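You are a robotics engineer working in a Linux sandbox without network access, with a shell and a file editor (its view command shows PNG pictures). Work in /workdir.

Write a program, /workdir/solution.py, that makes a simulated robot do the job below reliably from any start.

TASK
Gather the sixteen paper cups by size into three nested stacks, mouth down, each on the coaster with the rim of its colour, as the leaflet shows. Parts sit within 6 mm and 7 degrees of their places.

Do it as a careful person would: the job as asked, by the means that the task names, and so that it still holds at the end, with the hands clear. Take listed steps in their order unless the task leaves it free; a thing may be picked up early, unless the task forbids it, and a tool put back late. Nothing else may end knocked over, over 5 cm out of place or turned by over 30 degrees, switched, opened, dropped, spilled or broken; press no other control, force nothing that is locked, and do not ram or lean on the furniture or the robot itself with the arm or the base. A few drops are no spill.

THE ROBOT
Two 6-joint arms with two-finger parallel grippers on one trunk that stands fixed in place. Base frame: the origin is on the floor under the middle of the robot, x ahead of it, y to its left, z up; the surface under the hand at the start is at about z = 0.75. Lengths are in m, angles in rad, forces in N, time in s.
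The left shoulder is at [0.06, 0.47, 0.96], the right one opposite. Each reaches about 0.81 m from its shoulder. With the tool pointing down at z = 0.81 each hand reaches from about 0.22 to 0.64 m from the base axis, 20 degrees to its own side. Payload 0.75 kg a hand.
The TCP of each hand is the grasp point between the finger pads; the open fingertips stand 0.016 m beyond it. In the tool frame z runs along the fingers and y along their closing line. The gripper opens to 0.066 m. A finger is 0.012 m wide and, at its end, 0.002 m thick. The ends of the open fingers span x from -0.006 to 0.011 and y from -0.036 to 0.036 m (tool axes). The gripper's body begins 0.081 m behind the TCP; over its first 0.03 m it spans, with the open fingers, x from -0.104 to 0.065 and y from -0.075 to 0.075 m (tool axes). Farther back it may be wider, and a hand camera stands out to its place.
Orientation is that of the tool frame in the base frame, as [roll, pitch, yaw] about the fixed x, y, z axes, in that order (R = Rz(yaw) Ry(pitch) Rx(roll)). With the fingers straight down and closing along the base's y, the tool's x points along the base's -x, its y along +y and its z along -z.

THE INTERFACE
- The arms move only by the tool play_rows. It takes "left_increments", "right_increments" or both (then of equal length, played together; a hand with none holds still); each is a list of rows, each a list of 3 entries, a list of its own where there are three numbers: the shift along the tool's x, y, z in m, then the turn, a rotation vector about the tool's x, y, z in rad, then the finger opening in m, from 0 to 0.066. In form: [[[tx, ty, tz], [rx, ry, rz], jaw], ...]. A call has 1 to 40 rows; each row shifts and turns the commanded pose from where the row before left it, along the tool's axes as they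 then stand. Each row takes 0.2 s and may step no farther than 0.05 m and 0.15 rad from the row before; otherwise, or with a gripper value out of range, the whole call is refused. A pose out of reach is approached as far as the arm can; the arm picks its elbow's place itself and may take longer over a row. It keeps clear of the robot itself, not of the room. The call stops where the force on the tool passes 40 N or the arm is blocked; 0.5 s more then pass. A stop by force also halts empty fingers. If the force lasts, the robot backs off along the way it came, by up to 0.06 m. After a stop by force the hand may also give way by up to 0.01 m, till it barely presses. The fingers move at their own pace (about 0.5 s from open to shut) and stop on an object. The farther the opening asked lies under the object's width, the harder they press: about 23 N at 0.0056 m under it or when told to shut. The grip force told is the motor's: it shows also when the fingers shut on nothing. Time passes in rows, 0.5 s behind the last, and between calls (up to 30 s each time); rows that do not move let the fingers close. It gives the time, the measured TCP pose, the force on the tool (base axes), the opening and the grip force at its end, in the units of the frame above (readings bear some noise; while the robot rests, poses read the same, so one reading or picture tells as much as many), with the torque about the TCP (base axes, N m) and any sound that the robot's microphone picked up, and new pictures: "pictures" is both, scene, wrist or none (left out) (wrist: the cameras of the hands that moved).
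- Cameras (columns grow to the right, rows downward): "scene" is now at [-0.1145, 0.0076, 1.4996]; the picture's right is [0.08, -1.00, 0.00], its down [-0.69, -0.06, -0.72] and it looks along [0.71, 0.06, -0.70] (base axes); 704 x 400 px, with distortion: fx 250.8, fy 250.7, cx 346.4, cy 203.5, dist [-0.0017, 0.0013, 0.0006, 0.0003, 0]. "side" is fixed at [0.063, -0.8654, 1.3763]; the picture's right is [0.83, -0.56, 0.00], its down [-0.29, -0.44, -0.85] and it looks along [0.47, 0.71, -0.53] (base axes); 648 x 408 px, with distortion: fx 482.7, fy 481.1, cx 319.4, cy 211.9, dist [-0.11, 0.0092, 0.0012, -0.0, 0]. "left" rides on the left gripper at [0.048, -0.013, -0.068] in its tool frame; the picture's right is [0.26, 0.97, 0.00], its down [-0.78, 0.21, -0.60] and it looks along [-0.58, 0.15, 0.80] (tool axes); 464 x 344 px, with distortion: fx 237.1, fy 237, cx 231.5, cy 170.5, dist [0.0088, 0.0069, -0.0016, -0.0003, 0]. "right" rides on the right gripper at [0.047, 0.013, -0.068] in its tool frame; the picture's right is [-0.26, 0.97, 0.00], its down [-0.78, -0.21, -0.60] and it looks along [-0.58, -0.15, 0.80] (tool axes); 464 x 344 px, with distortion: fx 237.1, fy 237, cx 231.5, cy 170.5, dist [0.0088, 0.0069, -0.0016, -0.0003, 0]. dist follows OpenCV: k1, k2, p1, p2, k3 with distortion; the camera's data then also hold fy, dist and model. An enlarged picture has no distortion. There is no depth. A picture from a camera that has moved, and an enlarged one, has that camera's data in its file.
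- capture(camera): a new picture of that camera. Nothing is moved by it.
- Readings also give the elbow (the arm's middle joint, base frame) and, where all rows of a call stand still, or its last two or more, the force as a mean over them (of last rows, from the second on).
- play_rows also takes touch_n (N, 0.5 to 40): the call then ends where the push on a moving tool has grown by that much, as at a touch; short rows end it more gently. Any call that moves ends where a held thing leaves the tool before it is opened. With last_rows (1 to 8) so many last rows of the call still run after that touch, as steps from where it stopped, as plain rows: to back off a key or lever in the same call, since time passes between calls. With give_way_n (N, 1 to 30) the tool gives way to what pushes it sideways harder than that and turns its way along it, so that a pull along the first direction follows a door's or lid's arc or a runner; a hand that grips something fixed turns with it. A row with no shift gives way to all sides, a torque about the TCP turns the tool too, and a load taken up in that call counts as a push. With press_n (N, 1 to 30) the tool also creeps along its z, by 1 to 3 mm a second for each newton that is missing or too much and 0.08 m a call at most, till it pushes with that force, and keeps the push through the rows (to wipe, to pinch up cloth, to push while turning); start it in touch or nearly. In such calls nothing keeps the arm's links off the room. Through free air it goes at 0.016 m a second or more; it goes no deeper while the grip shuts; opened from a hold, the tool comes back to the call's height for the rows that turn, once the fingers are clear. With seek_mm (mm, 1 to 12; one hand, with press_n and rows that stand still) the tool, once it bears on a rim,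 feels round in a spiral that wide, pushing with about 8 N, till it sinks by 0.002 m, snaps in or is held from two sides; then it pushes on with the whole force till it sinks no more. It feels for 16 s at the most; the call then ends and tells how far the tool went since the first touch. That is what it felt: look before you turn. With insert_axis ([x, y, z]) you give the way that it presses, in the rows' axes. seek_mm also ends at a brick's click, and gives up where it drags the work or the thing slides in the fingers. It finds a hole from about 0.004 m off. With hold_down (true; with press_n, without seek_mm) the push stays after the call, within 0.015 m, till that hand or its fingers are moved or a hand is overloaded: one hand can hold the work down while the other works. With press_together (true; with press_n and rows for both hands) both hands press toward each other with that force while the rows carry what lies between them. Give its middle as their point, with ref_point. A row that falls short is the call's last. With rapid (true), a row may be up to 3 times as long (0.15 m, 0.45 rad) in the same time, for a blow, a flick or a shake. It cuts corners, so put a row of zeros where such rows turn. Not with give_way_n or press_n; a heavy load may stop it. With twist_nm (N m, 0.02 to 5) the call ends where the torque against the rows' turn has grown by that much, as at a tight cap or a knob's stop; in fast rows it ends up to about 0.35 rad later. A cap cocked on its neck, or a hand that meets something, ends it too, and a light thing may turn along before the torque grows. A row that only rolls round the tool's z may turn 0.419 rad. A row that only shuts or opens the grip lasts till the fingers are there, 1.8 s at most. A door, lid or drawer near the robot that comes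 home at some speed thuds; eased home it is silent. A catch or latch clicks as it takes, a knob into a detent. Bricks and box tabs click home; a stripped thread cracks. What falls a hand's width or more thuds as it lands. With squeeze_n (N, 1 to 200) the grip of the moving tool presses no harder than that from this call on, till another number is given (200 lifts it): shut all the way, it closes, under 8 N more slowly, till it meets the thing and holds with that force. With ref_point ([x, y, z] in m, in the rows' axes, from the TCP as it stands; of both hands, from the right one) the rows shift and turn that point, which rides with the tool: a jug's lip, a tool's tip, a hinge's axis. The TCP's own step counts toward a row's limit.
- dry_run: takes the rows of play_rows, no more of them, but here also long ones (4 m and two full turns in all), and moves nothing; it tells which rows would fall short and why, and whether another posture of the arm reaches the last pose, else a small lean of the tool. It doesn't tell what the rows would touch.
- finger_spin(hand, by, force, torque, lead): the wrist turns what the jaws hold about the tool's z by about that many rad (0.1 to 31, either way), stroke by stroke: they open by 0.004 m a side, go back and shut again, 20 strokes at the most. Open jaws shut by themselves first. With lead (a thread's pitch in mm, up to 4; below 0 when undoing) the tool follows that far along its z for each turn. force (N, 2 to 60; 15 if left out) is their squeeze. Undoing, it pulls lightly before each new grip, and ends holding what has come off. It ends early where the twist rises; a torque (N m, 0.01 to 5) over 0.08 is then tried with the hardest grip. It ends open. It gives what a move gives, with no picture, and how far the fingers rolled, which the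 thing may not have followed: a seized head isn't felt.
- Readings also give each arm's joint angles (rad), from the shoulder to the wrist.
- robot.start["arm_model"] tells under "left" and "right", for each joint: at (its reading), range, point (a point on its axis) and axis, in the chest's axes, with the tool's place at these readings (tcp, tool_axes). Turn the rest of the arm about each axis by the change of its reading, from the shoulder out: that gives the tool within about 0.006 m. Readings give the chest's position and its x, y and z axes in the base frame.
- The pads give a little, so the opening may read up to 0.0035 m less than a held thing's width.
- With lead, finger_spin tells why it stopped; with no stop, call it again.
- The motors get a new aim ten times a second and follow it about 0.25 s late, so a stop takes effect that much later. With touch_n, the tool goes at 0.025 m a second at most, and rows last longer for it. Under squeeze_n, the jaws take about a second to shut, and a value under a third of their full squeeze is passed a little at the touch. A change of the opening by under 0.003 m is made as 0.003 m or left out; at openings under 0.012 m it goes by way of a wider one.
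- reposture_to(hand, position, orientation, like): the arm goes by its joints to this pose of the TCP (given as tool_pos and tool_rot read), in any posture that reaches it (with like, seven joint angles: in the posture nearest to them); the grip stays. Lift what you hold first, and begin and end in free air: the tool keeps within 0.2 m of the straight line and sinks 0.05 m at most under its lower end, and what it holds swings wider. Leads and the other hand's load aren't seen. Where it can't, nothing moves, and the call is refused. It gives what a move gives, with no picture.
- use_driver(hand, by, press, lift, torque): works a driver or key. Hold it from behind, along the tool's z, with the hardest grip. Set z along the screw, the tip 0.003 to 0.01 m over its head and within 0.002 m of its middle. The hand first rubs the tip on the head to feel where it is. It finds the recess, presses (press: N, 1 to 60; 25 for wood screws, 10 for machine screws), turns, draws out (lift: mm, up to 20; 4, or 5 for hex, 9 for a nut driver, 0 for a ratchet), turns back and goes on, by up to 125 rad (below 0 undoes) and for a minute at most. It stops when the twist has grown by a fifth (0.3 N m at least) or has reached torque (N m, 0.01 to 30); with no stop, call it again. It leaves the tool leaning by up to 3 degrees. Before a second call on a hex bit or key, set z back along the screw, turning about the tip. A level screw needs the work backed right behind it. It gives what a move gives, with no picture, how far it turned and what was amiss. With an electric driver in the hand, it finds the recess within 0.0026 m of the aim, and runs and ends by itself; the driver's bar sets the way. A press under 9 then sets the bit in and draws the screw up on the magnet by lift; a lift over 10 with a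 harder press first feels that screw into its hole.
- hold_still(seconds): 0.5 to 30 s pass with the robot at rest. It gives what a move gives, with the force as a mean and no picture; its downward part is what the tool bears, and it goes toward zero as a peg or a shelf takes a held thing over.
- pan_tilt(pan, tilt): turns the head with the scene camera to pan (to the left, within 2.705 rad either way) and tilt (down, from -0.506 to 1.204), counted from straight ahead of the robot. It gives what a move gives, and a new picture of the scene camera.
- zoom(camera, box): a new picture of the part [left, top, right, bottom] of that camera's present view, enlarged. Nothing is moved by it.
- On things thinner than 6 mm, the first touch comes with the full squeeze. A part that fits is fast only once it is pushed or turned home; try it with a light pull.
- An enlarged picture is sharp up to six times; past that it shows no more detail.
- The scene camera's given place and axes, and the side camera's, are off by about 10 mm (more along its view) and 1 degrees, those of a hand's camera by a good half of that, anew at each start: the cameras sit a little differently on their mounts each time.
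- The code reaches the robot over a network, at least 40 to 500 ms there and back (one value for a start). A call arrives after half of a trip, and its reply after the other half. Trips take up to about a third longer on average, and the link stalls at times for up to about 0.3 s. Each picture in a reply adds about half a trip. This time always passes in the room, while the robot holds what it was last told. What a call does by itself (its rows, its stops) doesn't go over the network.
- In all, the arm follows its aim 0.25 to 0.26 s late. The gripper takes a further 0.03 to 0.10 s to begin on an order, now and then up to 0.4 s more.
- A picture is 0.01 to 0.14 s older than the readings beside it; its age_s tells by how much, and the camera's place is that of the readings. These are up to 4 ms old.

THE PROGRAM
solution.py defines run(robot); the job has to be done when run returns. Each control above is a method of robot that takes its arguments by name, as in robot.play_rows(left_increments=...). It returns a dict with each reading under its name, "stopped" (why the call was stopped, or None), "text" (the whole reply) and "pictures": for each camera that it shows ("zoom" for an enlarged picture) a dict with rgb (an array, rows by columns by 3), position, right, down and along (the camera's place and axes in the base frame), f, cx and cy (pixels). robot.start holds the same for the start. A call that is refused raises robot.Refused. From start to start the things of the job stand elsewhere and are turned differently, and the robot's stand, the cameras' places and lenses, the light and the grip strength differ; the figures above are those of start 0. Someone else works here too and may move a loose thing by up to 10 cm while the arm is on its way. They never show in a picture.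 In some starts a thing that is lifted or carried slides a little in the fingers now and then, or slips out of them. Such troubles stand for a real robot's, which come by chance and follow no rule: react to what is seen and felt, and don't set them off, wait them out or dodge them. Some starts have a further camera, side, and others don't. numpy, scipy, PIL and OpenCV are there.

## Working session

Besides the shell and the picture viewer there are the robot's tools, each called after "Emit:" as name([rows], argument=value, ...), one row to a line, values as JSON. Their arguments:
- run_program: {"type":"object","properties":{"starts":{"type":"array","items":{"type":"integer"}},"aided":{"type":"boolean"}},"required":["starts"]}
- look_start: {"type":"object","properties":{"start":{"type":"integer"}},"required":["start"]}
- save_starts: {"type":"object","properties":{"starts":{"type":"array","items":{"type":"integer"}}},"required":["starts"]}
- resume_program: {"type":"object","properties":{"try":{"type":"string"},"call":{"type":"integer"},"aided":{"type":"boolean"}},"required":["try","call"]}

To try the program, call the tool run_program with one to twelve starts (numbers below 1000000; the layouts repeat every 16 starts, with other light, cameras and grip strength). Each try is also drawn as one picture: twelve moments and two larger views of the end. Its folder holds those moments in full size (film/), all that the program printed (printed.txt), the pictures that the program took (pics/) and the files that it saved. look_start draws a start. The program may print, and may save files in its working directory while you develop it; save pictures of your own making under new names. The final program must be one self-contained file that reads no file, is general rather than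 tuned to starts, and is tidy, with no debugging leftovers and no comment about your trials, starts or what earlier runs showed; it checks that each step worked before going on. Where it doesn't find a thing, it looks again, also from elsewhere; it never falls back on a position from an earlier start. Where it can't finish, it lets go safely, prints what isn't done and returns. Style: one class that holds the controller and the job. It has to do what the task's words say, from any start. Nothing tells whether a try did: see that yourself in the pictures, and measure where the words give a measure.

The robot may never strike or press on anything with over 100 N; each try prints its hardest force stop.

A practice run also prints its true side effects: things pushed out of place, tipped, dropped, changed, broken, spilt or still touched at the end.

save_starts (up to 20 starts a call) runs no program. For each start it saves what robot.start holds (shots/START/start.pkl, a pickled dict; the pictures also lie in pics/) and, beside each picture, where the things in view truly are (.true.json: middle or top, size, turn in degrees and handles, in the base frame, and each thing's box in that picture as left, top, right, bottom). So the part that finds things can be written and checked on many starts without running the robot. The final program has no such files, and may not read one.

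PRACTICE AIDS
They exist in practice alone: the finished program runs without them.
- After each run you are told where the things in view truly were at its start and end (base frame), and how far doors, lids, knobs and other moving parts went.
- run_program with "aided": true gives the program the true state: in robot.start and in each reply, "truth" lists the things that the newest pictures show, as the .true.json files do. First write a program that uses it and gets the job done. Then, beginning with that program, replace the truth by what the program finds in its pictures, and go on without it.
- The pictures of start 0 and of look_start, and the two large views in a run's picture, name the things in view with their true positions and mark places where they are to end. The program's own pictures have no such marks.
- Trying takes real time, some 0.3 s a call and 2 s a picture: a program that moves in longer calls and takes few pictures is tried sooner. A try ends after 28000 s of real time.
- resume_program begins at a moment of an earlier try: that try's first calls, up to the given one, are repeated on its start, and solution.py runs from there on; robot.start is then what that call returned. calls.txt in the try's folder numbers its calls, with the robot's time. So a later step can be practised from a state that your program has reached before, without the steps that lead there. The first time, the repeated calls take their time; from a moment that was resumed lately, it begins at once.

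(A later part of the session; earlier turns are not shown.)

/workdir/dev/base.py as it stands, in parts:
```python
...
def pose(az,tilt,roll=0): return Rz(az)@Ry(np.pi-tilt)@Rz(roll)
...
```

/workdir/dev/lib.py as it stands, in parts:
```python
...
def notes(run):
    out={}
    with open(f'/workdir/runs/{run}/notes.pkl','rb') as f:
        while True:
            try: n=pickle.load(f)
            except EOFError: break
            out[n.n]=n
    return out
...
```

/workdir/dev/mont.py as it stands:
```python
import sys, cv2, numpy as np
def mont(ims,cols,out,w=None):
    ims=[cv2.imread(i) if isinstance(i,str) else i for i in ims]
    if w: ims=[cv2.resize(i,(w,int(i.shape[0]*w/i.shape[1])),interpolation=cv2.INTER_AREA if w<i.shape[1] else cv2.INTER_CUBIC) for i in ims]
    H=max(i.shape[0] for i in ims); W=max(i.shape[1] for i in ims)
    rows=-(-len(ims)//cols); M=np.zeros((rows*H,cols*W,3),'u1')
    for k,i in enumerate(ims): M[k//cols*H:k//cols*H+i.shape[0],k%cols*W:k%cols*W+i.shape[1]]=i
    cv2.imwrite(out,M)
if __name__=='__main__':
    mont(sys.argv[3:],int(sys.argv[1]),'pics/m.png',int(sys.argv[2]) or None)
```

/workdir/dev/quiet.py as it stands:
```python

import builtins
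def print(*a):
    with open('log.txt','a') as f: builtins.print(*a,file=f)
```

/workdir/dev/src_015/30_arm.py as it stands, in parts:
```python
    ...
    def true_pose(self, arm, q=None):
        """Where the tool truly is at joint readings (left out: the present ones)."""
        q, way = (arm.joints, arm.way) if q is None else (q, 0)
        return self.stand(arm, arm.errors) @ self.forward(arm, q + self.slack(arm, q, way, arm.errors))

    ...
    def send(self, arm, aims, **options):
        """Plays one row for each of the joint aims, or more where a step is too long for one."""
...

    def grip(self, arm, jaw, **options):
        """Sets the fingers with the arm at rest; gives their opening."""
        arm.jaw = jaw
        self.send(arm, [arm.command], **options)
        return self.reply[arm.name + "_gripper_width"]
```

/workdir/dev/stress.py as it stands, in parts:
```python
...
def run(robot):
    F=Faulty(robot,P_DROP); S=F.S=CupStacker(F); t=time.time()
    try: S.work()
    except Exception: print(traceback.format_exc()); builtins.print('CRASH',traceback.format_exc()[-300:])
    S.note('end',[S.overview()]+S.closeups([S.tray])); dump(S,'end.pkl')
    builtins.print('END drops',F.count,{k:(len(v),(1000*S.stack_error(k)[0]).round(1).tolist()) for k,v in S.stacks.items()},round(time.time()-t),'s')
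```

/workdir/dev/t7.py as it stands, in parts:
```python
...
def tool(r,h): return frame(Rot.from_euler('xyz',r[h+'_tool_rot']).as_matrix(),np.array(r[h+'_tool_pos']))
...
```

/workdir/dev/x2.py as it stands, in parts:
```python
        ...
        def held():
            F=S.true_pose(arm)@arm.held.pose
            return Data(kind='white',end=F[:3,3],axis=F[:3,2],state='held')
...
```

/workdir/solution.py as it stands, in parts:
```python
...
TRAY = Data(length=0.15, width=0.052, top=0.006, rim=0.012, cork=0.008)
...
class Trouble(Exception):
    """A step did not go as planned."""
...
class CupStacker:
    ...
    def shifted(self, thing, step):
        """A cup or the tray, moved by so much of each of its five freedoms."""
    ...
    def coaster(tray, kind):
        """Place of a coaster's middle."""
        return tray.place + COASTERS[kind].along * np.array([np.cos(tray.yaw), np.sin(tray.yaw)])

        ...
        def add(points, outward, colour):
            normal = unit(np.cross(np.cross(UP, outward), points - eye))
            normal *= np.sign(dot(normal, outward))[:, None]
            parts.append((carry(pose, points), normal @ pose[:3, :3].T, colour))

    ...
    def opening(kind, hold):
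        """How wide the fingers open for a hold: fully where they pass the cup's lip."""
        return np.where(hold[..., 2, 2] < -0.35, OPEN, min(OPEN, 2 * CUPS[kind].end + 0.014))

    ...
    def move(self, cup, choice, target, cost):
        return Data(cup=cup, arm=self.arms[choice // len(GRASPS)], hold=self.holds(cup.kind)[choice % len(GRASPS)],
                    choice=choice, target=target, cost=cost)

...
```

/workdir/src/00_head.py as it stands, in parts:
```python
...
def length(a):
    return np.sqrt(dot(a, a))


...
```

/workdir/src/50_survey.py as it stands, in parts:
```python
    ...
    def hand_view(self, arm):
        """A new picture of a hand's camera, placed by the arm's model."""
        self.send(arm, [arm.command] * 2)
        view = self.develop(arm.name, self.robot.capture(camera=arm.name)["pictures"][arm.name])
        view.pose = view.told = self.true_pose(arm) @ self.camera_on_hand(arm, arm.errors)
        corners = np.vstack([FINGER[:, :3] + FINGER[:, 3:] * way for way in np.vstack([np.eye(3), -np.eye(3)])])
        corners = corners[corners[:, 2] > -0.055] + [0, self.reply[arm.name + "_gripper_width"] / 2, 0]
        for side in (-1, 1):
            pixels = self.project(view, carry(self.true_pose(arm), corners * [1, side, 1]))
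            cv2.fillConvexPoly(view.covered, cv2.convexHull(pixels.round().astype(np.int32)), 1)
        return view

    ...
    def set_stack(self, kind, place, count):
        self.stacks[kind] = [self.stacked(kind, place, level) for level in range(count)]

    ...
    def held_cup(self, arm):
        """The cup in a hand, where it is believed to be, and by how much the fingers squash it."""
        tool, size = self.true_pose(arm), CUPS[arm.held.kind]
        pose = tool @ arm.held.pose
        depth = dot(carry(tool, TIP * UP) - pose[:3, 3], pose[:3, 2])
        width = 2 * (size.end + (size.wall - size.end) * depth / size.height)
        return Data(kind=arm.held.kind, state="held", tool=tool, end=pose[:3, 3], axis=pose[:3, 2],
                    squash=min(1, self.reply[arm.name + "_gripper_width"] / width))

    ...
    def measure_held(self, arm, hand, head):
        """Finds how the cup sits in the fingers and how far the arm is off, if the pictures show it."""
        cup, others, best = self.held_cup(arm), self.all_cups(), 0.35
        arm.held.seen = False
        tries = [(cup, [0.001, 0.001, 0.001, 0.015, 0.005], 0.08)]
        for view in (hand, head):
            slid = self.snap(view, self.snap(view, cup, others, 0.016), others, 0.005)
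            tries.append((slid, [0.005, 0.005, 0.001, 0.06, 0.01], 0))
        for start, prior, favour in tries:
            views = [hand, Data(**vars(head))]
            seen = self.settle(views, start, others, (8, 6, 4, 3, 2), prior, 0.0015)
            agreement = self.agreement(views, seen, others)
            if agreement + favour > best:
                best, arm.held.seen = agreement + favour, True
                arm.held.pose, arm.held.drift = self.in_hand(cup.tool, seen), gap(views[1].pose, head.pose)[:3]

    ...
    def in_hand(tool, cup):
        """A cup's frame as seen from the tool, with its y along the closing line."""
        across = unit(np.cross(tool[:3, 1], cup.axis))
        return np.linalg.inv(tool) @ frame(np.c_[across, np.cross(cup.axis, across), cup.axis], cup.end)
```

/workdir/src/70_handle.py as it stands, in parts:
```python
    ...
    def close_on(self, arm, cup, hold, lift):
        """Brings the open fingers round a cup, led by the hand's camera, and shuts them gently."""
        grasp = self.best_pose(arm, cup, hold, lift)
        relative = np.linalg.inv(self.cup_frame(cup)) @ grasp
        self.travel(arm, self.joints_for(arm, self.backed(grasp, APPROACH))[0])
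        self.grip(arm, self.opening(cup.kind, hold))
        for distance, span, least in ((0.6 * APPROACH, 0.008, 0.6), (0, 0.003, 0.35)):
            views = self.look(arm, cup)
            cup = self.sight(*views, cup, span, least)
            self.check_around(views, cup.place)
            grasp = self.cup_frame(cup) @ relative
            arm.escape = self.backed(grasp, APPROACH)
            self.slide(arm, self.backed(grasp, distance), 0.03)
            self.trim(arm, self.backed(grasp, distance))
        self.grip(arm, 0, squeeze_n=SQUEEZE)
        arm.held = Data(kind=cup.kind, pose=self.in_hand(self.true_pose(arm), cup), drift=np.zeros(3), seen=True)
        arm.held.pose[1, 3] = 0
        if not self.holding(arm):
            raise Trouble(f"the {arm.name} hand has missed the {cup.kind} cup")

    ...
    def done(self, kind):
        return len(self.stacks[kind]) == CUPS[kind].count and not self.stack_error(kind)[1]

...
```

```bash
cd /workdir && cat > dev/t34.py <<'E'
exec(open('/workdir/dev/lib.py').read())
rows=[]
for run in sorted(glob.glob('runs/01[56]_start*')):
    N=notes(run[5:]); prev=None
    for n,x in N.items():
        if x.tag=='held':
            i=np.argmin([length(t[:3,3]-x.cup.tool[:3,3]) for t in x.tools]); w=x.widths[i]
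            if prev is not None: rows.append((1000*(w-prev),1000*x.slid,1000*(x.pose-x.before)[:3,3]@x.pose[:3,2],x.agreement,run[5:],n))
            prev=w
        else: prev=None
a=np.array([r[:4] for r in rows]); print(len(a),np.percentile(a[:,0],[0.5,2,10,50,90,98,99.5]))
for r in rows:
    if abs(r[0])>0.55 or r[1]>5: print('dw %.1f slid %.1f axial %.1f agr %.2f %s %d'%r,end=' | ')
E
python dev/t34.py
```

```text
1505 [-1.248 -0.1    0.     0.     0.     0.     0.148]
dw 0.0 slid 11.4 axial 11.4 agr 0.60 015_start17 11 | dw 1.0 slid 0.3 axial 0.2 agr 0.98 015_start17 99 | dw -1.3 slid 5.4 axial 2.5 agr 0.94 015_start19 154 | dw -1.2 slid 2.2 axial 1.6 agr 0.80 015_start21 79 | dw -1.2 slid 3.5 axial 3.3 agr 0.81 015_start21 134 | dw -0.3 slid 5.5 axial 3.8 agr 0.87 015_start22 73 | dw -0.9 slid 4.9 axial 3.4 agr 0.68 015_start22 95 | dw 0.0 slid 13.6 axial -4.4 agr 0.85 015_start27 67 | dw -1.7 slid 2.0 axial 0.7 agr 0.87 016_start28 54 | dw -1.5 slid 9.2 axial 9.2 agr 0.80 016_start28 123 | dw -1.1 slid 8.5 axial 7.9 agr 0.77 016_start30 31 | dw -0.8 slid 4.1 axial 3.8 agr 0.90 016_start30 59 | dw -1.3 slid 4.2 axial 4.0 agr 0.76 016_start31 17 | dw -1.3 slid 5.8 axial 5.7 agr 0.79 016_start31 49 | dw 0.0 slid 5.9 axial -3.8 agr 0.65 016_start33 63 | dw -1.0 slid 3.6 axial 3.6 agr 0.97 016_start33 128 | dw -1.1 slid 9.3 axial 5.7 agr 0.85 016_start34 103 | dw -2.4 slid 10.2 axial 9.3 agr 0.68 016_start37 45 | dw 1.4 slid 0.7 axial -0.0 agr 0.96 016_start37 106 | dw -1.5 slid 13.8 axial -2.4 agr 0.89 016_start38 84 | dw -2.4 slid 1.2 axial 0.2 agr 0.49 016_start39 4 | dw 0.0 slid 6.2 axial 6.2 agr 0.59 016_start39 6 | dw -1.2 slid 5.5 axial 5.3 agr 0.70 016_start39 18 | 
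```

```bash
cd /workdir && python - <<'E'
def sub(f,a,b):
    s=open('src/'+f).read(); assert s.count(a)==1,(f,a,s.count(a)); open('src/'+f,'w').write(s.replace(a,b))
sub('50_survey.py','''        arm.held.seen = False
        tries = [(cup, [0.001, 0.001, 0.001, 0.015, 0.005], 0.08)]
''','''        steady = abs(self.gap_of_fingers(arm) - arm.held.width) < 0.0005
        arm.held.width, arm.held.seen = self.gap_of_fingers(arm), False
        tries = [(cup, [0.001, 0.001, 0.001, 0.015, 0.005], 0.08 * steady)]
'''.replace('gap_of_fingers','width'))
sub('30_arm.py','''    def grip(self, arm, jaw, **options):
        """Sets the fingers with the arm at rest; gives their opening."""
        arm.jaw = jaw
        self.send(arm, [arm.command], **options)
        return self.reply[arm.name + "_gripper_width"]
''','''    def grip(self, arm, jaw, **options):
        """Sets the fingers with the arm at rest."""
        arm.jaw = jaw
        self.send(arm, [arm.command], **options)

    def width(self, arm):
        """How far a hand's fingers are apart."""
        return self.reply[arm.name + "_gripper_width"]
''')
sub('50_survey.py','''[0, self.reply[arm.name + "_gripper_width"] / 2, 0]''','''[0, self.width(arm) / 2, 0]''')
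sub('50_survey.py','''        width = 2 * (size.end + (size.wall - size.end) * depth / size.height)
''','''        diameter = 2 * (size.end + (size.wall - size.end) * depth / size.height)
''')
sub('50_survey.py','''min(1, self.reply[arm.name + "_gripper_width"] / width))''','''min(1, self.width(arm) / diameter))''')
sub('70_handle.py','''        arm.held = Data(kind=cup.kind, pose=self.in_hand(self.true_pose(arm), cup), drift=np.zeros(3), seen=True)
''','''        arm.held = Data(kind=cup.kind, pose=self.in_hand(self.true_pose(arm), cup), width=self.width(arm),
                        drift=np.zeros(3), seen=True)
''')
E
cat > dev/faults.py <<'E'

def inject(S,F):
    rng=F.rng; mode=int(rng.integers(4)); F.mode=mode; picks=[0]; when=int(rng.integers(2,18))
    if mode==0:
        pick=S.pick
        def p(move):
            pick(move); picks[0]+=not move.target.loose
            if picks[0]==when:
                picks[0]+=1; a=rng.uniform(0,2*np.pi); d=rng.uniform(0.02,0.06)*np.array([np.cos(a),np.sin(a)]); d[1]=abs(d[1])
                print('!! TRAY belief off by',d)
                S.tray=S.shifted(S.tray,np.r_[d,0,0.05,0])
                for k,st in S.stacks.items():
                    if st: S.set_stack(k,S.coaster(S.tray,k),len(st))
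                vars(move.target).update(vars(S.seat(move.cup.kind)))
        S.pick=p
    if mode in (1,2):
        seat=S.seat; done=set()
        def s(kind):
            c=seat(kind)
            if not S.stacks[kind] and kind not in done:
                a=hash(kind)%7; c=S.shifted(c,np.r_[(0.006 if mode==1 else 0.014)*np.array([np.cos(a),np.sin(a)]),0,0,0]); c.drop=0.006
            return c
        S.seat=s
        ms=S.measure_stack
        def m(kind,hand): done.add(kind); return ms(kind,hand)
        S.measure_stack=m
    if mode==3:
        fs=S.first_survey; n=[int(rng.integers(1,3))]
        def f(*a):
            r=fs(*a)
            if n[0]: n[0]-=1; raise Trouble('!! injected first look')
            return r
        S.first_survey=f
E
sed -i 's/F=Faulty(robot,P_DROP); S=F.S=CupStacker(F); t=time.time()/F=Faulty(robot,P_DROP); S=F.S=CupStacker(F); t=time.time(); inject(S,F)/; s/print(.END drops.,F.count,/print("END mode",F.mode,"drops",F.count,/' dev/stress.py
(cat src/*.py dev/rec.py dev/quiet.py dev/faults.py dev/stress.py; echo "P_DROP=0.17") > solution.py && python -c "import solution" && tail -8 solution.py
```

```text
        return s.r.play_rows(**k)
def run(robot):
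    F=Faulty(robot,P_DROP); S=F.S=CupStacker(F); t=time.time(); inject(S,F)
    try: S.work()
    except Exception: print(traceback.format_exc()); builtins.print('CRASH',traceback.format_exc()[-300:])
    S.note('end',[S.overview()]+S.closeups([S.tray])); dump(S,'end.pkl')
    builtins.print("END mode",F.mode,"drops",F.count,{k:(len(v),(1000*S.stack_error(k)[0]).round(1).tolist()) for k,v in S.stacks.items()},round(time.time()-t),'s')
P_DROP=0.17
```

Emit:
run_program(starts=[40,41,42,43,44,45,46,47,48,49,50,51])

```text
start 40: the program ran to its end; ended at 2054 s after 1167 calls; force stops 0; side effects: none; picture: runs/017_start40/film.png
truly, at the start (base frame, m): 
truly, at the end (base frame, m): coaster board middle [0.483, -0.125, 0.756], turned -90.0 degrees; large paper cup middle [0.484, -0.027, 0.828], turned -145.0 degrees; large paper cup middle [0.484, -0.028, 0.812], turned -7.0 degrees; large paper cup middle [0.485, -0.028, 0.844], turned 96.0 degrees; large paper cup middle [0.484, -0.027, 0.82], turned 50.0 degrees; large paper cup middle [0.484, -0.028, 0.804], turned 159.0 degrees; large paper cup middle [0.485, -0.028, 0.836], turned 81.0 degrees; medium paper cup middle [0.485, -0.13, 0.797], turned -115.0 degrees; medium paper cup middle [0.485, -0.13, 0.805], turned -10.0 degrees; medium paper cup middle [0.486, -0.129, 0.813], turned -55.0 degrees; medium paper cup middle [0.486, -0.13, 0.829], turned -85.0 degrees; medium paper cup middle [0.486, -0.13, 0.821], turned 20.0 degrees; small paper cup middle [0.483, -0.226, 0.788], turned -94.0 degrees; small paper cup middle [0.484, -0.226, 0.796], turned -19.0 degrees; small paper cup middle [0.484, -0.226, 0.812], turned -33.0 degrees; small paper cup middle [0.484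, -0.226, 0.82], turned 72.0 degrees
END mode 3 drops 3 {'white': (6, [-1.6, -1.7, 0.0]), 'brown': (5, [-2.7, 0.6, 0.0]), 'teal': (5, [-1.4, 1.0, 0.0])} 1691 s

start 41: the program ran to its end; ended at 1827 s after 1334 calls; force stops 0; side effects: none; picture: runs/017_start41/film.png
truly, at the start (base frame, m): 
truly, at the end (base frame, m): coaster board middle [0.474, -0.123, 0.756], turned -94.0 degrees; large paper cup middle [0.484, -0.027, 0.836], turned -31.0 degrees; large paper cup middle [0.484, -0.027, 0.828], turned 33.0 degrees; large paper cup middle [0.484, -0.028, 0.844], turned 89.0 degrees; large paper cup middle [0.483, -0.027, 0.82], turned 47.0 degrees; large paper cup middle [0.483, -0.027, 0.812], turned 122.0 degrees; large paper cup middle [0.483, -0.027, 0.804], turned 63.0 degrees; medium paper cup middle [0.475, -0.127, 0.797], turned -114.0 degrees; medium paper cup middle [0.657, -0.039, 0.78], turned -123.0 degrees; medium paper cup middle [0.476, -0.126, 0.805], turned 21.0 degrees; medium paper cup middle [0.476, -0.127, 0.813], turned 96.0 degrees; medium paper cup middle [0.476, -0.127, 0.821], turned -107.0 degrees; small paper cup middle [0.467, -0.223, 0.796], turned -97.0 degrees; small paper cup middle [0.467, -0.224, 0.804], turned -7.0 degrees; small paper cup middle [0.468, -0.224, 0.812], turned -37.0 degrees; small paper cup middle [0.468, -0.224, 0.82], turned 159.0 degrees
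END mode 3 drops 3 {'white': (6, [-2.9, -0.5, 0.0]), 'brown': (4, [-1.9, -0.5, 0.0]), 'teal': (5, [-1.2, 1.1, 0.0])} 1625 s

start 42: the program ran to its end; ended at 1908 s after 1205 calls; force stops 0; side effects: none; picture: runs/017_start42/film.png
truly, at the start (base frame, m): 
truly, at the end (base frame, m): coaster board middle [0.483, -0.125, 0.756], turned -90.0 degrees; large paper cup middle [0.484, -0.029, 0.828], turned -157.0 degrees; large paper cup middle [0.483, -0.03, 0.82], turned 37.0 degrees; large paper cup middle [0.484, -0.029, 0.844], turned -30.0 degrees; large paper cup middle [0.483, -0.03, 0.812], turned 52.0 degrees; large paper cup middle [0.483, -0.029, 0.804], turned 112.0 degrees; large paper cup middle [0.484, -0.029, 0.836], turned -135.0 degrees; medium paper cup middle [0.484, -0.129, 0.805], turned -128.0 degrees; medium paper cup middle [0.484, -0.129, 0.797], turned 22.0 degrees; medium paper cup middle [0.485, -0.129, 0.813], turned -112.0 degrees; medium paper cup middle [0.485, -0.129, 0.829], turned 158.0 degrees; medium paper cup middle [0.485, -0.129, 0.821], turned 143.0 degrees; small paper cup middle [0.484, -0.225, 0.788], turned -92.0 degrees; small paper cup middle [0.484, -0.225, 0.796], turned -2.0 degrees; small paper cup middle [0.484, -0.224, 0.812], turned -35.0 degrees; small paper cup middle [0.484, -0.225, 0.82], turned 70.0 degrees
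END mode 0 drops 5 {'white': (6, [0.2, 0.2, 0.0]), 'brown': (5, [-1.5, 0.3, 0.0]), 'teal': (5, [-0.9, 0.3, 0.0])} 1734 s

start 43: the program ran to its end; ended at 3807 s after 2130 calls; force stops 3, the hardest at 44 N; side effects: stack medium1 on the floor; picture: runs/017_start43/film.png
truly, at the start (base frame, m): 
truly, at the end (base frame, m): coaster board middle [0.499, 0.007, 0.756], turned -88.0 degrees; large paper cup middle [0.496, 0.103, 0.812], turned -113.0 degrees; large paper cup middle [0.496, 0.102, 0.828], turned 127.0 degrees; large paper cup middle [0.496, 0.101, 0.844], turned 38.0 degrees; large paper cup middle [0.495, 0.103, 0.804], turned 37.0 degrees; large paper cup middle [0.496, 0.101, 0.836], turned 23.0 degrees; large paper cup middle [0.496, 0.102, 0.82], turned 157.0 degrees; medium paper cup middle [0.5, 0.002, 0.797], turned 103.0 degrees; medium paper cup middle [0.2, -0.698, 0.03], turned 71.0 degrees; medium paper cup middle [0.5, 0.002, 0.805], turned 104.0 degrees; medium paper cup middle [0.5, 0.003, 0.821], turned 11.0 degrees; medium paper cup middle [0.5, 0.003, 0.813], turned 30.0 degrees; small paper cup middle [0.503, -0.093, 0.804], turned -123.0 degrees; small paper cup middle [0.503, -0.093, 0.796], turned -62.0 degrees; small paper cup middle [0.504, -0.093, 0.812], turned -63.0 degrees; small paper cup middle [0.504, -0.093, 0.82], turned 57.0 degrees
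END mode 0 drops 4 {'white': (6, [0.4, -0.1, 0.0]), 'brown': (4, [-0.8, -0.1, 0.0]), 'teal': (5, [-1.6, 0.1, 0.0])} 2284 s

start 44: the program ran to its end; ended at 2336 s after 1401 calls; force stops 0; side effects: none; picture: runs/017_start44/film.png
truly, at the start (base frame, m): 
truly, at the end (base frame, m): coaster board middle [0.484, -0.026, 0.756], turned -90.0 degrees; large paper cup middle [0.487, 0.069, 0.82], turned -90.0 degrees; large paper cup middle [0.487, 0.069, 0.828], turned 120.0 degrees; large paper cup middle [0.487, 0.069, 0.844], turned -136.0 degrees; large paper cup middle [0.486, 0.069, 0.812], turned 32.0 degrees; large paper cup middle [0.487, 0.069, 0.836], turned 29.0 degrees; large paper cup middle [0.486, 0.069, 0.804], turned -163.0 degrees; medium paper cup middle [0.486, -0.029, 0.805], turned -94.0 degrees; medium paper cup middle [0.486, -0.029, 0.797], turned -33.0 degrees; medium paper cup middle [0.486, -0.03, 0.821], turned 56.0 degrees; medium paper cup middle [0.486, -0.03, 0.829], turned 116.0 degrees; medium paper cup middle [0.486, -0.03, 0.813], turned 41.0 degrees; small paper cup middle [0.485, -0.125, 0.796], turned -111.0 degrees; small paper cup middle [0.485, -0.125, 0.788], turned -35.0 degrees; small paper cup middle [0.486, -0.125, 0.812], turned -43.0 degrees; small paper cup middle [0.486, -0.125, 0.82], turned 92.0 degrees
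END mode 2 drops 5 {'white': (6, [-1.8, -0.3, 0.0]), 'brown': (5, [-1.4, -0.4, 0.0]), 'teal': (5, [-1.6, -0.6, 0.0])} 1880 s

start 45: the program ran to its end; ended at 2272 s after 1265 calls; force stops 0; side effects: none; picture: runs/017_start45/film.png
truly, at the start (base frame, m): 
truly, at the end (base frame, m): coaster board middle [0.483, -0.025, 0.756], turned -90.0 degrees; large paper cup middle [0.485, 0.071, 0.82], turned -97.0 degrees; large paper cup middle [0.485, 0.071, 0.836], turned 100.0 degrees; large paper cup middle [0.485, 0.071, 0.844], turned -110.0 degrees; large paper cup middle [0.485, 0.071, 0.812], turned 38.0 degrees; large paper cup middle [0.485, 0.071, 0.828], turned 83.0 degrees; large paper cup middle [0.485, 0.071, 0.804], turned -169.0 degrees; medium paper cup middle [0.484, -0.029, 0.805], turned 103.0 degrees; medium paper cup middle [0.484, -0.029, 0.797], turned -32.0 degrees; medium paper cup middle [0.484, -0.029, 0.813], turned 79.0 degrees; medium paper cup middle [0.484, -0.029, 0.829], turned -26.0 degrees; medium paper cup middle [0.484, -0.029, 0.821], turned 19.0 degrees; small paper cup middle [0.485, -0.125, 0.796], turned -99.0 degrees; small paper cup middle [0.485, -0.125, 0.788], turned -24.0 degrees; small paper cup middle [0.485, -0.125, 0.804], turned -54.0 degrees; small paper cup middle [0.485, -0.125, 0.82], turned 92.0 degrees
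END mode 1 drops 3 {'white': (6, [-1.7, -0.4, 0.0]), 'brown': (5, [-0.4, 0.1, 0.0]), 'teal': (5, [-1.4, 0.4, 0.0])} 1818 s

start 46: the program ran to its end; ended at 1822 s after 1192 calls; force stops 0; side effects: none; picture: runs/017_start46/film.png
truly, at the start (base frame, m): 
truly, at the end (base frame, m): coaster board middle [0.483, -0.125, 0.756], turned -90.0 degrees; large paper cup middle [0.484, -0.029, 0.836], turned -19.0 degrees; large paper cup middle [0.484, -0.029, 0.828], turned -3.0 degrees; large paper cup middle [0.484, -0.029, 0.844], turned 86.0 degrees; large paper cup middle [0.484, -0.029, 0.82], turned 56.0 degrees; large paper cup middle [0.483, -0.029, 0.812], turned 145.0 degrees; large paper cup middle [0.483, -0.029, 0.804], turned -155.0 degrees; medium paper cup middle [0.484, -0.129, 0.797], turned -100.0 degrees; medium paper cup middle [0.483, -0.129, 0.805], turned -9.0 degrees; medium paper cup middle [0.483, -0.13, 0.813], turned -107.0 degrees; medium paper cup middle [0.483, -0.13, 0.829], turned 163.0 degrees; medium paper cup middle [0.483, -0.13, 0.821], turned -152.0 degrees; small paper cup middle [0.486, -0.225, 0.788], turned -90.0 degrees; small paper cup middle [0.486, -0.225, 0.796], turned -1.0 degrees; small paper cup middle [0.486, -0.225, 0.812], turned -62.0 degrees; small paper cup middle [0.486, -0.225, 0.82], turned 73.0 degrees
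END mode 0 drops 4 {'white': (6, [-0.7, 0.7, 0.0]), 'brown': (5, [0.4, 1.0, 0.0]), 'teal': (5, [-2.4, 0.8, 0.0])} 1737 s

start 47: the program ran to its end; ended at 3694 s after 1773 calls; force stops 0; side effects: none; picture: runs/017_start47/film.png
truly, at the start (base frame, m): 
truly, at the end (base frame, m): coaster board middle [0.477, -0.119, 0.756], turned -91.0 degrees; large paper cup middle [0.479, -0.021, 0.828], turned -55.0 degrees; large paper cup middle [0.479, -0.022, 0.82], turned 36.0 degrees; large paper cup middle [0.479, -0.021, 0.844], turned -26.0 degrees; large paper cup middle [0.479, -0.022, 0.812], turned 36.0 degrees; large paper cup middle [0.479, -0.022, 0.804], turned 95.0 degrees; large paper cup middle [0.479, -0.021, 0.836], turned 64.0 degrees; medium paper cup middle [0.477, -0.124, 0.797], turned -106.0 degrees; medium paper cup middle [0.477, -0.124, 0.805], turned -7.0 degrees; medium paper cup middle [0.477, -0.124, 0.813], turned -158.0 degrees; medium paper cup middle [0.477, -0.124, 0.821], turned 97.0 degrees; medium paper cup middle [0.371, -0.025, 0.789], turned 114.0 degrees; small paper cup middle [0.478, -0.219, 0.788], turned -85.0 degrees; small paper cup middle [0.478, -0.219, 0.796], turned -67.0 degrees; small paper cup middle [0.478, -0.218, 0.812], turned -112.0 degrees; small paper cup middle [0.478, -0.218, 0.82], turned -37.0 degrees
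END mode 2 drops 7 {'white': (6, [-0.6, -3.3, 0.0]), 'brown': (0, [0.0, 0.0, 0.0]), 'teal': (5, [-2.4, -0.1, 0.0])} 2228 s

start 48: the program ran to its end; ended at 2107 s after 1384 calls; force stops 0; side effects: none; picture: runs/017_start48/film.png
truly, at the start (base frame, m): 
truly, at the end (base frame, m): coaster board middle [0.483, -0.125, 0.756], turned -90.0 degrees; large paper cup middle [0.484, -0.028, 0.828], turned -24.0 degrees; large paper cup middle [0.484, -0.029, 0.82], turned 6.0 degrees; large paper cup middle [0.484, -0.028, 0.844], turned -25.0 degrees; large paper cup middle [0.484, -0.029, 0.812], turned 51.0 degrees; large paper cup middle [0.484, -0.029, 0.804], turned -174.0 degrees; large paper cup middle [0.484, -0.028, 0.836], turned 96.0 degrees; medium paper cup middle [0.483, -0.129, 0.805], turned -133.0 degrees; medium paper cup middle [0.483, -0.129, 0.797], turned 17.0 degrees; medium paper cup middle [0.483, -0.129, 0.813], turned -43.0 degrees; medium paper cup middle [0.647, -0.202, 0.78], turned -135.0 degrees; medium paper cup middle [0.682, -0.53, 0.78], turned -20.0 degrees; small paper cup middle [0.485, -0.225, 0.796], turned -112.0 degrees; small paper cup middle [0.485, -0.225, 0.804], turned -21.0 degrees; small paper cup middle [0.485, -0.225, 0.812], turned 24.0 degrees; small paper cup middle [0.485, -0.225, 0.82], turned 84.0 degrees
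END mode 0 drops 7 {'white': (6, [-0.1, 0.1, 0.0]), 'brown': (0, [0.0, 0.0, 0.0]), 'teal': (5, [-1.8, 0.7, 0.0])} 1845 s

start 49: the program ran to its end; ended at 1893 s after 1308 calls; force stops 0; side effects: none; picture: runs/017_start49/film.png
truly, at the start (base frame, m): 
truly, at the end (base frame, m): coaster board middle [0.483, -0.125, 0.756], turned -90.0 degrees; large paper cup middle [0.483, -0.03, 0.828], turned 0.0 degrees; large paper cup middle [0.483, -0.03, 0.812], turned -28.0 degrees; large paper cup middle [0.482, -0.03, 0.844], turned -30.0 degrees; large paper cup middle [0.483, -0.03, 0.82], turned 30.0 degrees; large paper cup middle [0.484, -0.03, 0.804], turned 108.0 degrees; large paper cup middle [0.482, -0.03, 0.836], turned -165.0 degrees; medium paper cup middle [0.484, -0.129, 0.797], turned -82.0 degrees; medium paper cup middle [0.484, -0.129, 0.805], turned -21.0 degrees; medium paper cup middle [0.484, -0.129, 0.813], turned -66.0 degrees; medium paper cup middle [0.484, -0.129, 0.829], turned 73.0 degrees; medium paper cup middle [0.484, -0.129, 0.821], turned -2.0 degrees; small paper cup middle [0.485, -0.226, 0.788], turned -95.0 degrees; small paper cup middle [0.484, -0.226, 0.796], turned -19.0 degrees; small paper cup middle [0.484, -0.226, 0.812], turned -4.0 degrees; small paper cup middle [0.484, -0.226, 0.82], turned 71.0 degrees
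END mode 1 drops 4 {'white': (6, [0.1, 0.5, 0.0]), 'brown': (5, [-1.1, 0.1, 0.0]), 'teal': (5, [-0.7, 1.1, 0.0])} 1772 s

start 50: the program ran to its end; ended at 2224 s after 1536 calls; force stops 0; side effects: none; picture: runs/017_start50/film.png
truly, at the start (base frame, m): 
truly, at the end (base frame, m): coaster board middle [0.489, -0.113, 0.756], turned -90.0 degrees; large paper cup middle [0.487, -0.017, 0.828], turned -143.0 degrees; large paper cup middle [0.487, -0.017, 0.82], turned -23.0 degrees; large paper cup middle [0.488, -0.017, 0.836], turned 53.0 degrees; large paper cup middle [0.487, -0.017, 0.812], turned 50.0 degrees; large paper cup middle [0.487, -0.017, 0.804], turned 124.0 degrees; large paper cup middle [0.701, -0.026, 0.783], turned -17.0 degrees; medium paper cup middle [0.49, -0.117, 0.805], turned -103.0 degrees; medium paper cup middle [0.49, -0.117, 0.797], turned -42.0 degrees; medium paper cup middle [0.49, -0.117, 0.813], turned -30.0 degrees; medium paper cup middle [0.489, -0.117, 0.829], turned 91.0 degrees; medium paper cup middle [0.489, -0.117, 0.821], turned -90.0 degrees; small paper cup middle [0.49, -0.212, 0.788], turned -98.0 degrees; small paper cup middle [0.49, -0.212, 0.796], turned -8.0 degrees; small paper cup middle [0.49, -0.212, 0.812], turned -39.0 degrees; small paper cup middle [0.49, -0.212, 0.82], turned 80.0 degrees
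END mode 2 drops 5 {'white': (5, [0.2, 0.2, 0.0]), 'brown': (5, [-3.1, 0.6, 0.0]), 'teal': (5, [-1.3, -0.4, 0.0])} 1939 s

start 51: the program ran to its end; ended at 1693 s after 1201 calls; force stops 0; side effects: none; picture: runs/017_start51/film.png
truly, at the start (base frame, m): 
truly, at the end (base frame, m): coaster board middle [0.483, -0.025, 0.756], turned -90.0 degrees; large paper cup middle [0.483, 0.069, 0.82], turned -94.0 degrees; large paper cup middle [0.483, 0.069, 0.836], turned 154.0 degrees; large paper cup middle [0.483, 0.069, 0.844], turned 4.0 degrees; large paper cup middle [0.483, 0.07, 0.812], turned 27.0 degrees; large paper cup middle [0.483, 0.069, 0.828], turned 131.0 degrees; large paper cup middle [0.483, 0.07, 0.804], turned -167.0 degrees; medium paper cup middle [0.483, -0.029, 0.805], turned -103.0 degrees; medium paper cup middle [0.484, -0.029, 0.797], turned -28.0 degrees; medium paper cup middle [0.483, -0.028, 0.813], turned 77.0 degrees; medium paper cup middle [0.483, -0.028, 0.829], turned 47.0 degrees; medium paper cup middle [0.483, -0.028, 0.821], turned -88.0 degrees; small paper cup middle [0.486, -0.125, 0.804], turned -133.0 degrees; small paper cup middle [0.485, -0.125, 0.788], turned -29.0 degrees; small paper cup middle [0.486, -0.125, 0.812], turned -69.0 degrees; small paper cup middle [0.486, -0.125, 0.82], turned 81.0 degrees
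END mode 0 drops 6 {'white': (6, [0.5, 0.3, 0.0]), 'brown': (5, [-0.6, -1.1, 0.0]), 'teal': (5, [-3.4, -0.1, 0.0])} 1524 s
```

```bash
cd /workdir && cat > dev/brief.sh <<'E'
grep -v "^   #.*\(held\|sight\|stack d\)" runs/$1/log.txt | grep -v "down.*-> seat" | grep -v "injected slip\|prepared\|END\| end$\|> peek" | sed -E 's/ axis .* width/ w/; s/   #([0-9]+) t=[0-9]+ find info=missing/  F\1/; s/; the commanded pose.*//' | cut -c1-${2:-125}
E
grep -l EXC runs/017_*/log.txt; for s in 41 48; do echo "=== $s"; bash dev/brief.sh 017_start$s | head -64; done
```

```text
=== 41
  > search_tray
!! injected first look
  > search_tray
!! injected first look
  > search_tray
the right arm was stopped: stopped in row 3 (right hand): the held thing left the tool
  F12 [1, 0, 0] found 
  > inspect white
  > straighten white
white side [ 0.33 -0.16] right lean -105/14 cost 3.76 -> side [ 0.32 -0.21] 210
white side [ 0.32 -0.21] right lean -75/14 cost 1.07 -> seat
!! DROP brown at [ 0.481 -0.17   0.953] w 0.0
  F61 [0, 1, 0] found 
  > inspect brown
brown down [0.64 0.19] left lean -30/14 cost 2.84 -> down [0.37 0.09] 0
  F69 [0, 1, 0] found 
  F77 [0, 1, 0] found 
brown side [ 0.59 -0.19] right lean -120/14 cost 3.83 -> side [ 0.55 -0.37] 300
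  > search_tray
  F84 [0, 1, 0] found brown side [ 0.6318 -0.3849] 277 s=0.85
brown side [ 0.55 -0.37] right lean 60/14 cost 1.00 -> seat
brown side [ 0.63 -0.38] right lean -75/14 cost 1.75 -> seat
!! DROP brown at [ 0.471 -0.163  0.967] w 0.0
  F96 [0, 1, 0] found brown side [ 0.6406 -0.041 ] 326 s=0.68
brown up [ 0.47 -0.49] right lean -135/14 cost 4.07 -> side [ 0.48 -0.4 ] 300
  F103 [0, 1, 0] found brown side [ 0.4822 -0.4033] 299 s=0.81
brown side [ 0.48 -0.4 ] right lean 60/14 cost 1.03 -> seat
!! DROP brown at [ 0.442 -0.285  0.953] w 0.0
  F107 [0, 1, 0] found brown side [ 0.3978 -0.3565] 278 s=0.78
brown side [ 0.4  -0.36] right lean -120/3 cost 12.38 -> side [ 0.46 -0.4 ] 240
brown side [ 0.46 -0.4 ] right lean -60/14 cost 0.99 -> seat
  > unblock brown
teal side [0.58 0.08] left lean 105/7 cost 8.91 -> side [0.33 0.09] 240
  > unblock brown
teal down [0.47 0.2 ] left lean -15/14 cost 2.09 -> down [ 0.32 -0.04] 0
teal side [0.33 0.09] left lean -60/14 cost 2.77 -> down [ 0.32 -0.01] 0
  > unblock brown
Not done: the brown stack has 4 of 5 cups.
=== 48
  > search_tray
!! DROP white at [ 0.484 -0.035  0.938] w 0.0004
  > inspect white
!! DROP white at [ 0.628 -0.061  0.887] w 0.0
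  F30 [1, 0, 0] found white down [ 0.624  -0.0591] 0 s=0.68
white side [ 0.35 -0.16] right lean 105/14 cost 3.74 -> side [ 0.35 -0.17] 150
white side [ 0.35 -0.17] right lean -60/14 cost 1.03 -> seat
!! DROP brown at [0.317 0.069 0.875] w 0.0
  F61 [0, 1, 0] found brown down [0.3129 0.0592] 0 s=0.92
brown down [0.61 0.18] left lean -15/14 cost 2.39 -> down [0.37 0.09] 0
!! DROP brown at [0.606 0.179 0.862] w 0.0
  F72 [0, 1, 0] found brown down [0.6065 0.1794] 0 s=0.95
brown down [0.61 0.18] left lean -30/14 cost 2.63 -> down [0.37 0.09] 0
!! DROP brown at [0.496 0.12  0.921] w 0.0
  F76 [0, 1, 0] found brown down [0.5213 0.1598] 0 s=0.93
brown down [0.52 0.16] left lean 0/14 cost 2.30 -> down [0.37 0.09] 0
brown up [ 0.51 -0.49] right lean -135/14 cost 4.08 -> side [ 0.53 -0.4 ] 300
!! DROP brown at [ 0.505 -0.491  0.819] w 0.0611
  > destination
  < destination False side [ 0.53 -0.4 ]
  F96 [0, 1, 0] found 
  > inspect brown
  F99 [0, 4, 0] found brown down [ 0.4878 -0.1347] 0 s=0.76
  < look_closer d=[-1.1  0.2  1. ] axis [-0.0023  0.0008 -1.    ] -> [-0.0025  0.     -1.    ] floor 0.0243
  F107 [0, 4, 0] found brown side [ 0.6865 -0.5344] 252 s=0.78 brown down [ 0.4879 -0.1346] 0 s=0.75
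  < look_closer d=[0. 0. 0.] axis [-0.0018  0.0007 -1.    ] -> [-0.0018  0.0007 -1.    ] floor 0.0230
  F115 [0, 4, 0] found brown side [ 0.6865 -0.5344] 252 s=0.78 brown down [ 0.488  -0.1347] 0 s=0.75
  < look_closer d=[-4.3  1.5 -4.4] axis [-0.0019  0.0006 -1.    ] -> [ 0.0144 -0.0126 -0.9998] floor 0.0185
!! TRAY belief off by [0.007  0.0212]
!! DROP teal at [ 0.359 -0.266  0.931] w 0.0
  > search_tray
  F119 [0, 4, 1] found teal down [ 0.2931 -0.3133] 0 s=0.92 brown side [ 0.6865 -0.5344] 252 s=0.78 brown down [ 0.4876 -0.13
  < look_closer d=[-3.8  1.  -4.7] axis [-0.0014  0.001  -1.    ] -> [ 0.0119 -0.0075 -0.9999] floor 0.0187
  F127 [0, 4, 0] found brown side [ 0.6867 -0.5346] 252 s=0.78 brown down [ 0.4884 -0.1347] 0 s=0.73
  < look_closer d=[-4.6  1.4 -3.4] axis [-0.0024  0.0013 -1.    ] -> [ 0.0042 -0.005  -1.    ] floor 0.0191
teal down [0.46 0.19] left lean 0/14 cost 2.37 -> down [0.37 0.09] 0
  F134 [0, 4, 0] found brown side [ 0.6867 -0.5346] 252 s=0.80 brown down [ 0.4884 -0.1347] 0 s=0.73
  < look_closer d=[-4.5  1.4 -4. ] axis [-0.0023  0.0008 -1.    ] -> [ 0.0102 -0.0091 -0.9999] floor 0.0186
  F142 [0, 4, 0] found brown side [ 0.6866 -0.5343] 252 s=0.76 brown down [ 0.4882 -0.1347] 0 s=0.74
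  < look_closer d=[-4.1  1.3 -4.3] axis [-0.0019  0.001  -1.    ] -> [ 0.0065 -0.0097 -0.9999] floor 0.0185
teal side [0.6  0.08] left lean -105/7 cost 6.35 -> side [0.36 0.1 ] 90
  F149 [0, 4, 0] found brown side [ 0.6866 -0.5344] 252 s=0.78 brown down [ 0.488  -0.1346] 0 s=0.75
  < look_closer d=[-4.1  1.4 -4.5] axis [-0.0016  0.0007 -1.    ] -> [ 0.0115 -0.011  -0.9999] floor 0.0186
teal side [0.36 0.1 ] right lean 60/14 cost 0.94 -> seat
  F157 [0, 4, 0] found brown down [ 0.4877 -0.1346] 0 s=0.76 brown side [ 0.6866 -0.5344] 252 s=0.75
  < look_closer d=[-4.1  1.3 -4.7] axis [-0.0017  0.0006 -1.    ] -> [ 0.0142 -0.0097 -0.9999] floor 0.0187
  F158 [0, 4, 0] found brown side [ 0.6866 -0.5345] 252 s=0.75 brown down [ 0.4878 -0.1346] 0 s=0.75
  < look_closer d=[-3.9  1.3 -4.6] axis [-0.002   0.0004 -1.    ] -> [ 0.0087 -0.0077 -0.9999] floor 0.0186
Not done: the brown stack has 0 of 5 cups.
```

```bash
cd /workdir && for s in 43 47 50; do echo "=== $s"; bash dev/brief.sh 017_start$s 100 | grep -v "look_closer" | sed -E 's/ cost [0-9.]+//' | head -62; done; grep "#9[78] " runs/017_start48/log.txt | cut -c1-170
```

```text
=== 43
  > search_tray
!! DROP white at [0.474 0.117 0.91 ] w 0.0
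something has moved at [0.47 0.11]
  > destination
  < destination True down [0.4746 0.115 ]
no room for the right hand
  > destination
  < destination False down [ 0.37 -0.41]
the right arm was stopped: stopped in row 3 (right hand): the force on the tool passed its limit at 
  F36 [1, 0, 0] found white side [ 0.3785 -0.3639] 255 s=0.74
white side [ 0.38 -0.36] right lean -75/7 -> seat
white side [ 0.34 -0.01] left lean 105/14 -> side [0.37 0.31] 270
white side [0.37 0.31] left lean -60/14 -> seat
the white cup is not where it was
  F51 [1, 0, 0] found white side [0.3688 0.3114] 270 s=0.58
white side [0.37 0.31] left lean 45/14 -> seat
!! DROP brown at [0.475 0.017 0.872] w 0.0
  > search_tray
  F63 [0, 2, 0] found brown side [ 0.6006 -0.0799] 196 s=0.90
  F71 [0, 1, 0] found 
  > inspect brown
  F80 [0, 1, 0] found 
  > inspect brown
brown up [ 0.49 -0.31] right lean -135/14 -> side [ 0.36 -0.28] 90
  F88 [0, 1, 0] found 
  > inspect brown
brown side [ 0.36 -0.28] right lean -60/14 -> seat
the right arm was stopped: stopped in row 8 (right hand): the force on the tool passed its limit at 
  F92 [0, 2, 0] found brown side [ 0.3714 -0.2783] 88 s=0.87
  > inspect brown
brown side [ 0.37 -0.28] right lean 60/14 -> seat
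the right arm was stopped: stopped in row 3 (right hand): the force on the tool passed its limit at 
  F96 [0, 2, 0] found brown side [ 0.3742 -0.2777] 85 s=0.86
  > inspect brown
brown side [ 0.37 -0.28] right lean -75/14 -> seat
  F105 [0, 1, 0] found 
  > inspect brown
brown side [ 0.6  -0.08] right lean -135/14 -> side [ 0.36 -0.28] 90
  F113 [0, 1, 0] found 
  > inspect brown
brown side [ 0.36 -0.28] right lean -75/14 -> seat
  F122 [0, 1, 0] found 
  > inspect brown
  > unblock brown
  F124 [0, 1, 0] found 
  > inspect brown
  F133 [0, 1, 0] found 
  > inspect brown
  F142 [0, 1, 0] found 
  > inspect brown
!! TRAY belief off by [-0.0337  0.0035]
something has moved at [0.45 0.1 ]
!! DROP teal at [ 0.487 -0.294  1.023] w 0.0
  > search_tray
  F148 [0, 1, 1] found teal down [ 0.4747 -0.2437] 0 s=0.91
  > inspect brown
  F157 [0, 1, 0] found 
  > inspect brown
teal down [0.48 0.35] left lean 0/14 -> down [0.34 0.  ] 0
!! DROP teal at [0.339 0.004 0.847] w 0.0004
  F163 [0, 1, 1] found teal down [0.3394 0.0014] 0 s=0.83
  > inspect brown
=== 47
  > search_tray
  > straighten white
  > inspect white
  > search_tray
  F13 [1, 0, 0] found white down [ 0.4911 -0.0556] 0 s=0.75
  F28 [0, 0, 1] found teal side [0.6288 0.0594] 76 s=0.91
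!! DROP white at [0.384 0.128 1.016] w 0.0
  F39 [1, 0, 0] found white down [0.3091 0.1857] 0 s=0.92
!! DROP white at [ 0.485 -0.045  0.888] w 0.0572
white side [ 0.34 -0.18] right lean 105/14 -> side [ 0.34 -0.19] 150
white side [ 0.34 -0.19] right lean -60/14 -> seat
  > straighten brown
brown down [0.65 0.16] left lean -30/14 -> down [0.37 0.09] 0
brown side [ 0.63 -0.23] right lean -120/14 -> side [ 0.56 -0.39] 300
brown side [ 0.56 -0.39] right lean 60/14 -> seat
the right arm was stopped: stopped in row 29 (right hand): the held thing left the tool
  > inspect brown
brown up [ 0.5 -0.5] right lean -135/14 -> side [ 0.55 -0.4 ] 270
!! DROP brown at [ 0.494 -0.501  0.798] w 0.0644
  > destination
  < destination False side [ 0.55 -0.4 ]
  F112 [0, 1, 0] found 
  > inspect brown
  F115 [0, 5, 0] found brown down [ 0.4946 -0.1496] 0 s=0.63
  F123 [0, 5, 0] found brown up [ 0.3763 -0.0464] 0 s=0.85
  > straighten teal
  > search_tray
  > inspect teal
  F128 [0, 4, 0] found 
  > straighten teal
  F132 [0, 4, 0] found 
!! DROP teal at [ 0.48  -0.243  0.873] w 0.0
  > inspect teal
  F139 [0, 4, 0] found brown down [ 0.4881 -0.1505] 0 s=0.65
  F147 [0, 4, 0] found 
teal down [0.46 0.19] left lean 0/14 -> down [0.36 0.09] 0
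!! DROP teal at [0.359 0.092 0.817] w 0.0468
  F154 [0, 4, 0] found 
  F162 [0, 4, 0] found brown down [ 0.4894 -0.1508] 0 s=0.63
teal side [0.63 0.06] left lean 120/7 -> side [0.38 0.13] 60
  F169 [0, 4, 0] found brown down [ 0.4885 -0.1507] 0 s=0.64
teal side [0.38 0.13] right lean 60/14 -> seat
!! DROP teal at [ 0.467 -0.177  1.02 ] w 0.0
  F173 [0, 4, 1] found teal side [ 0.5779 -0.3246] 311 s=0.75 brown down [ 0.4885 -0.1503] 0 s=0.63
teal side [ 0.58 -0.32] right lean 105/14 -> side [ 0.57 -0.42] 300
!! DROP teal at [ 0.553 -0.394  0.82 ] w 0.0
  F177 [0, 4, 1] found teal side [ 0.5821 -0.3957] 305 s=0.76 brown down [ 0.4891 -0.1505] 0 s=0.63
teal side [ 0.58 -0.4 ] right lean 60/14 -> seat
  F185 [0, 4, 0] found 
  F186 [0, 4, 0] found brown down [ 0.4881 -0.1504] 0 s=0.64
Not done: the brown stack has 0 of 5 cups.
=== 50
  > search_tray
!! DROP white at [ 0.473 -0.018  0.857] w 0.0574
  > destination
  < destination True down [ 0.4735 -0.0168]
  > straighten white
  > straighten white
  > inspect white
something has moved at [ 0.48 -0.03]
  > inspect white
  > destination
  < destination True down [ 0.4799 -0.0299]
!! DROP white at [ 0.587 -0.048  1.019] w 0.0008
  F43 [1, 0, 0] found 
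  > inspect white
white side [ 0.34 -0.15] right lean 105/14 -> side [ 0.33 -0.16] 150
  F51 [1, 0, 0] found 
white side [ 0.33 -0.16] right lean -60/14 -> seat
!! DROP white at [ 0.439 -0.154  0.971] w 0.0
  > search_tray
  F55 [2, 0, 0] found white up [ 0.453  -0.1102] 0 s=0.58
white up [ 0.45 -0.11] right lean 120/7 -> side [ 0.33 -0.16] 120
the white cup is not where it was
  > search_tray
  F58 [2, 0, 0] found white side [ 0.3729 -0.2104] 169 s=0.75
white side [ 0.37 -0.21] right lean -75/14 -> seat
  F66 [1, 0, 0] found 
  F67 [1, 0, 0] found 
  F75 [1, 0, 0] found white side [0.5931 0.0119] -3 s=0.86
  > straighten brown
  > inspect brown
  F81 [0, 1, 0] found brown down [ 0.4828 -0.1207] 0 s=0.65
brown down [0.59 0.19] left lean -15/14 -> down [0.37 0.09] 0
brown up [ 0.46 -0.48] right lean -135/14 -> side [ 0.46 -0.4 ] 270
brown side [ 0.46 -0.4 ] right lean -60/14 -> seat
brown side [ 0.62 -0.21] right lean -120/14 -> side [ 0.54 -0.4 ] 270
!! DROP brown at [ 0.541 -0.365  0.81 ] w 0.0483
  > destination
  < destination False side [ 0.54 -0.4 ]
the brown cup has shifted on the way down
  > destination
  < destination False side [ 0.54 -0.4 ]
brown side [ 0.54 -0.4 ] right lean -60/14 -> seat
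  > straighten teal
  > straighten teal
teal down [0.46 0.21] left lean -15/14 -> down [ 0.37 -0.01] 0
teal side [0.63 0.08] left lean -105/7 -> side [0.35 0.09] 90
teal side [0.35 0.09] right lean 60/14 -> seat
white side [0.59 0.01] left lean 75/7 -> seat
!! DROP white at [ 0.488 -0.018  1.024] w 0.0
  F195 [1, 0, 0] found 
  > inspect white
  > unblock white
Not done: the white stack has 5 of 6 cups.
   #97 t=1177 stack d=[-0.8  0.1  0.8] dyaw=0.0 agreement=0.54 info=floor 0.0248 axis [-0.0012  0.0003 -1.    ] off [-0.7  0.4]
   #98 t=1188 stack d=[-1.8  0.3  1.9] dyaw=0.0 agreement=0.59 info=floor 0.0259 axis [ 0.0007  0.0004 -1.    ] off [-1.6  0.6]
```

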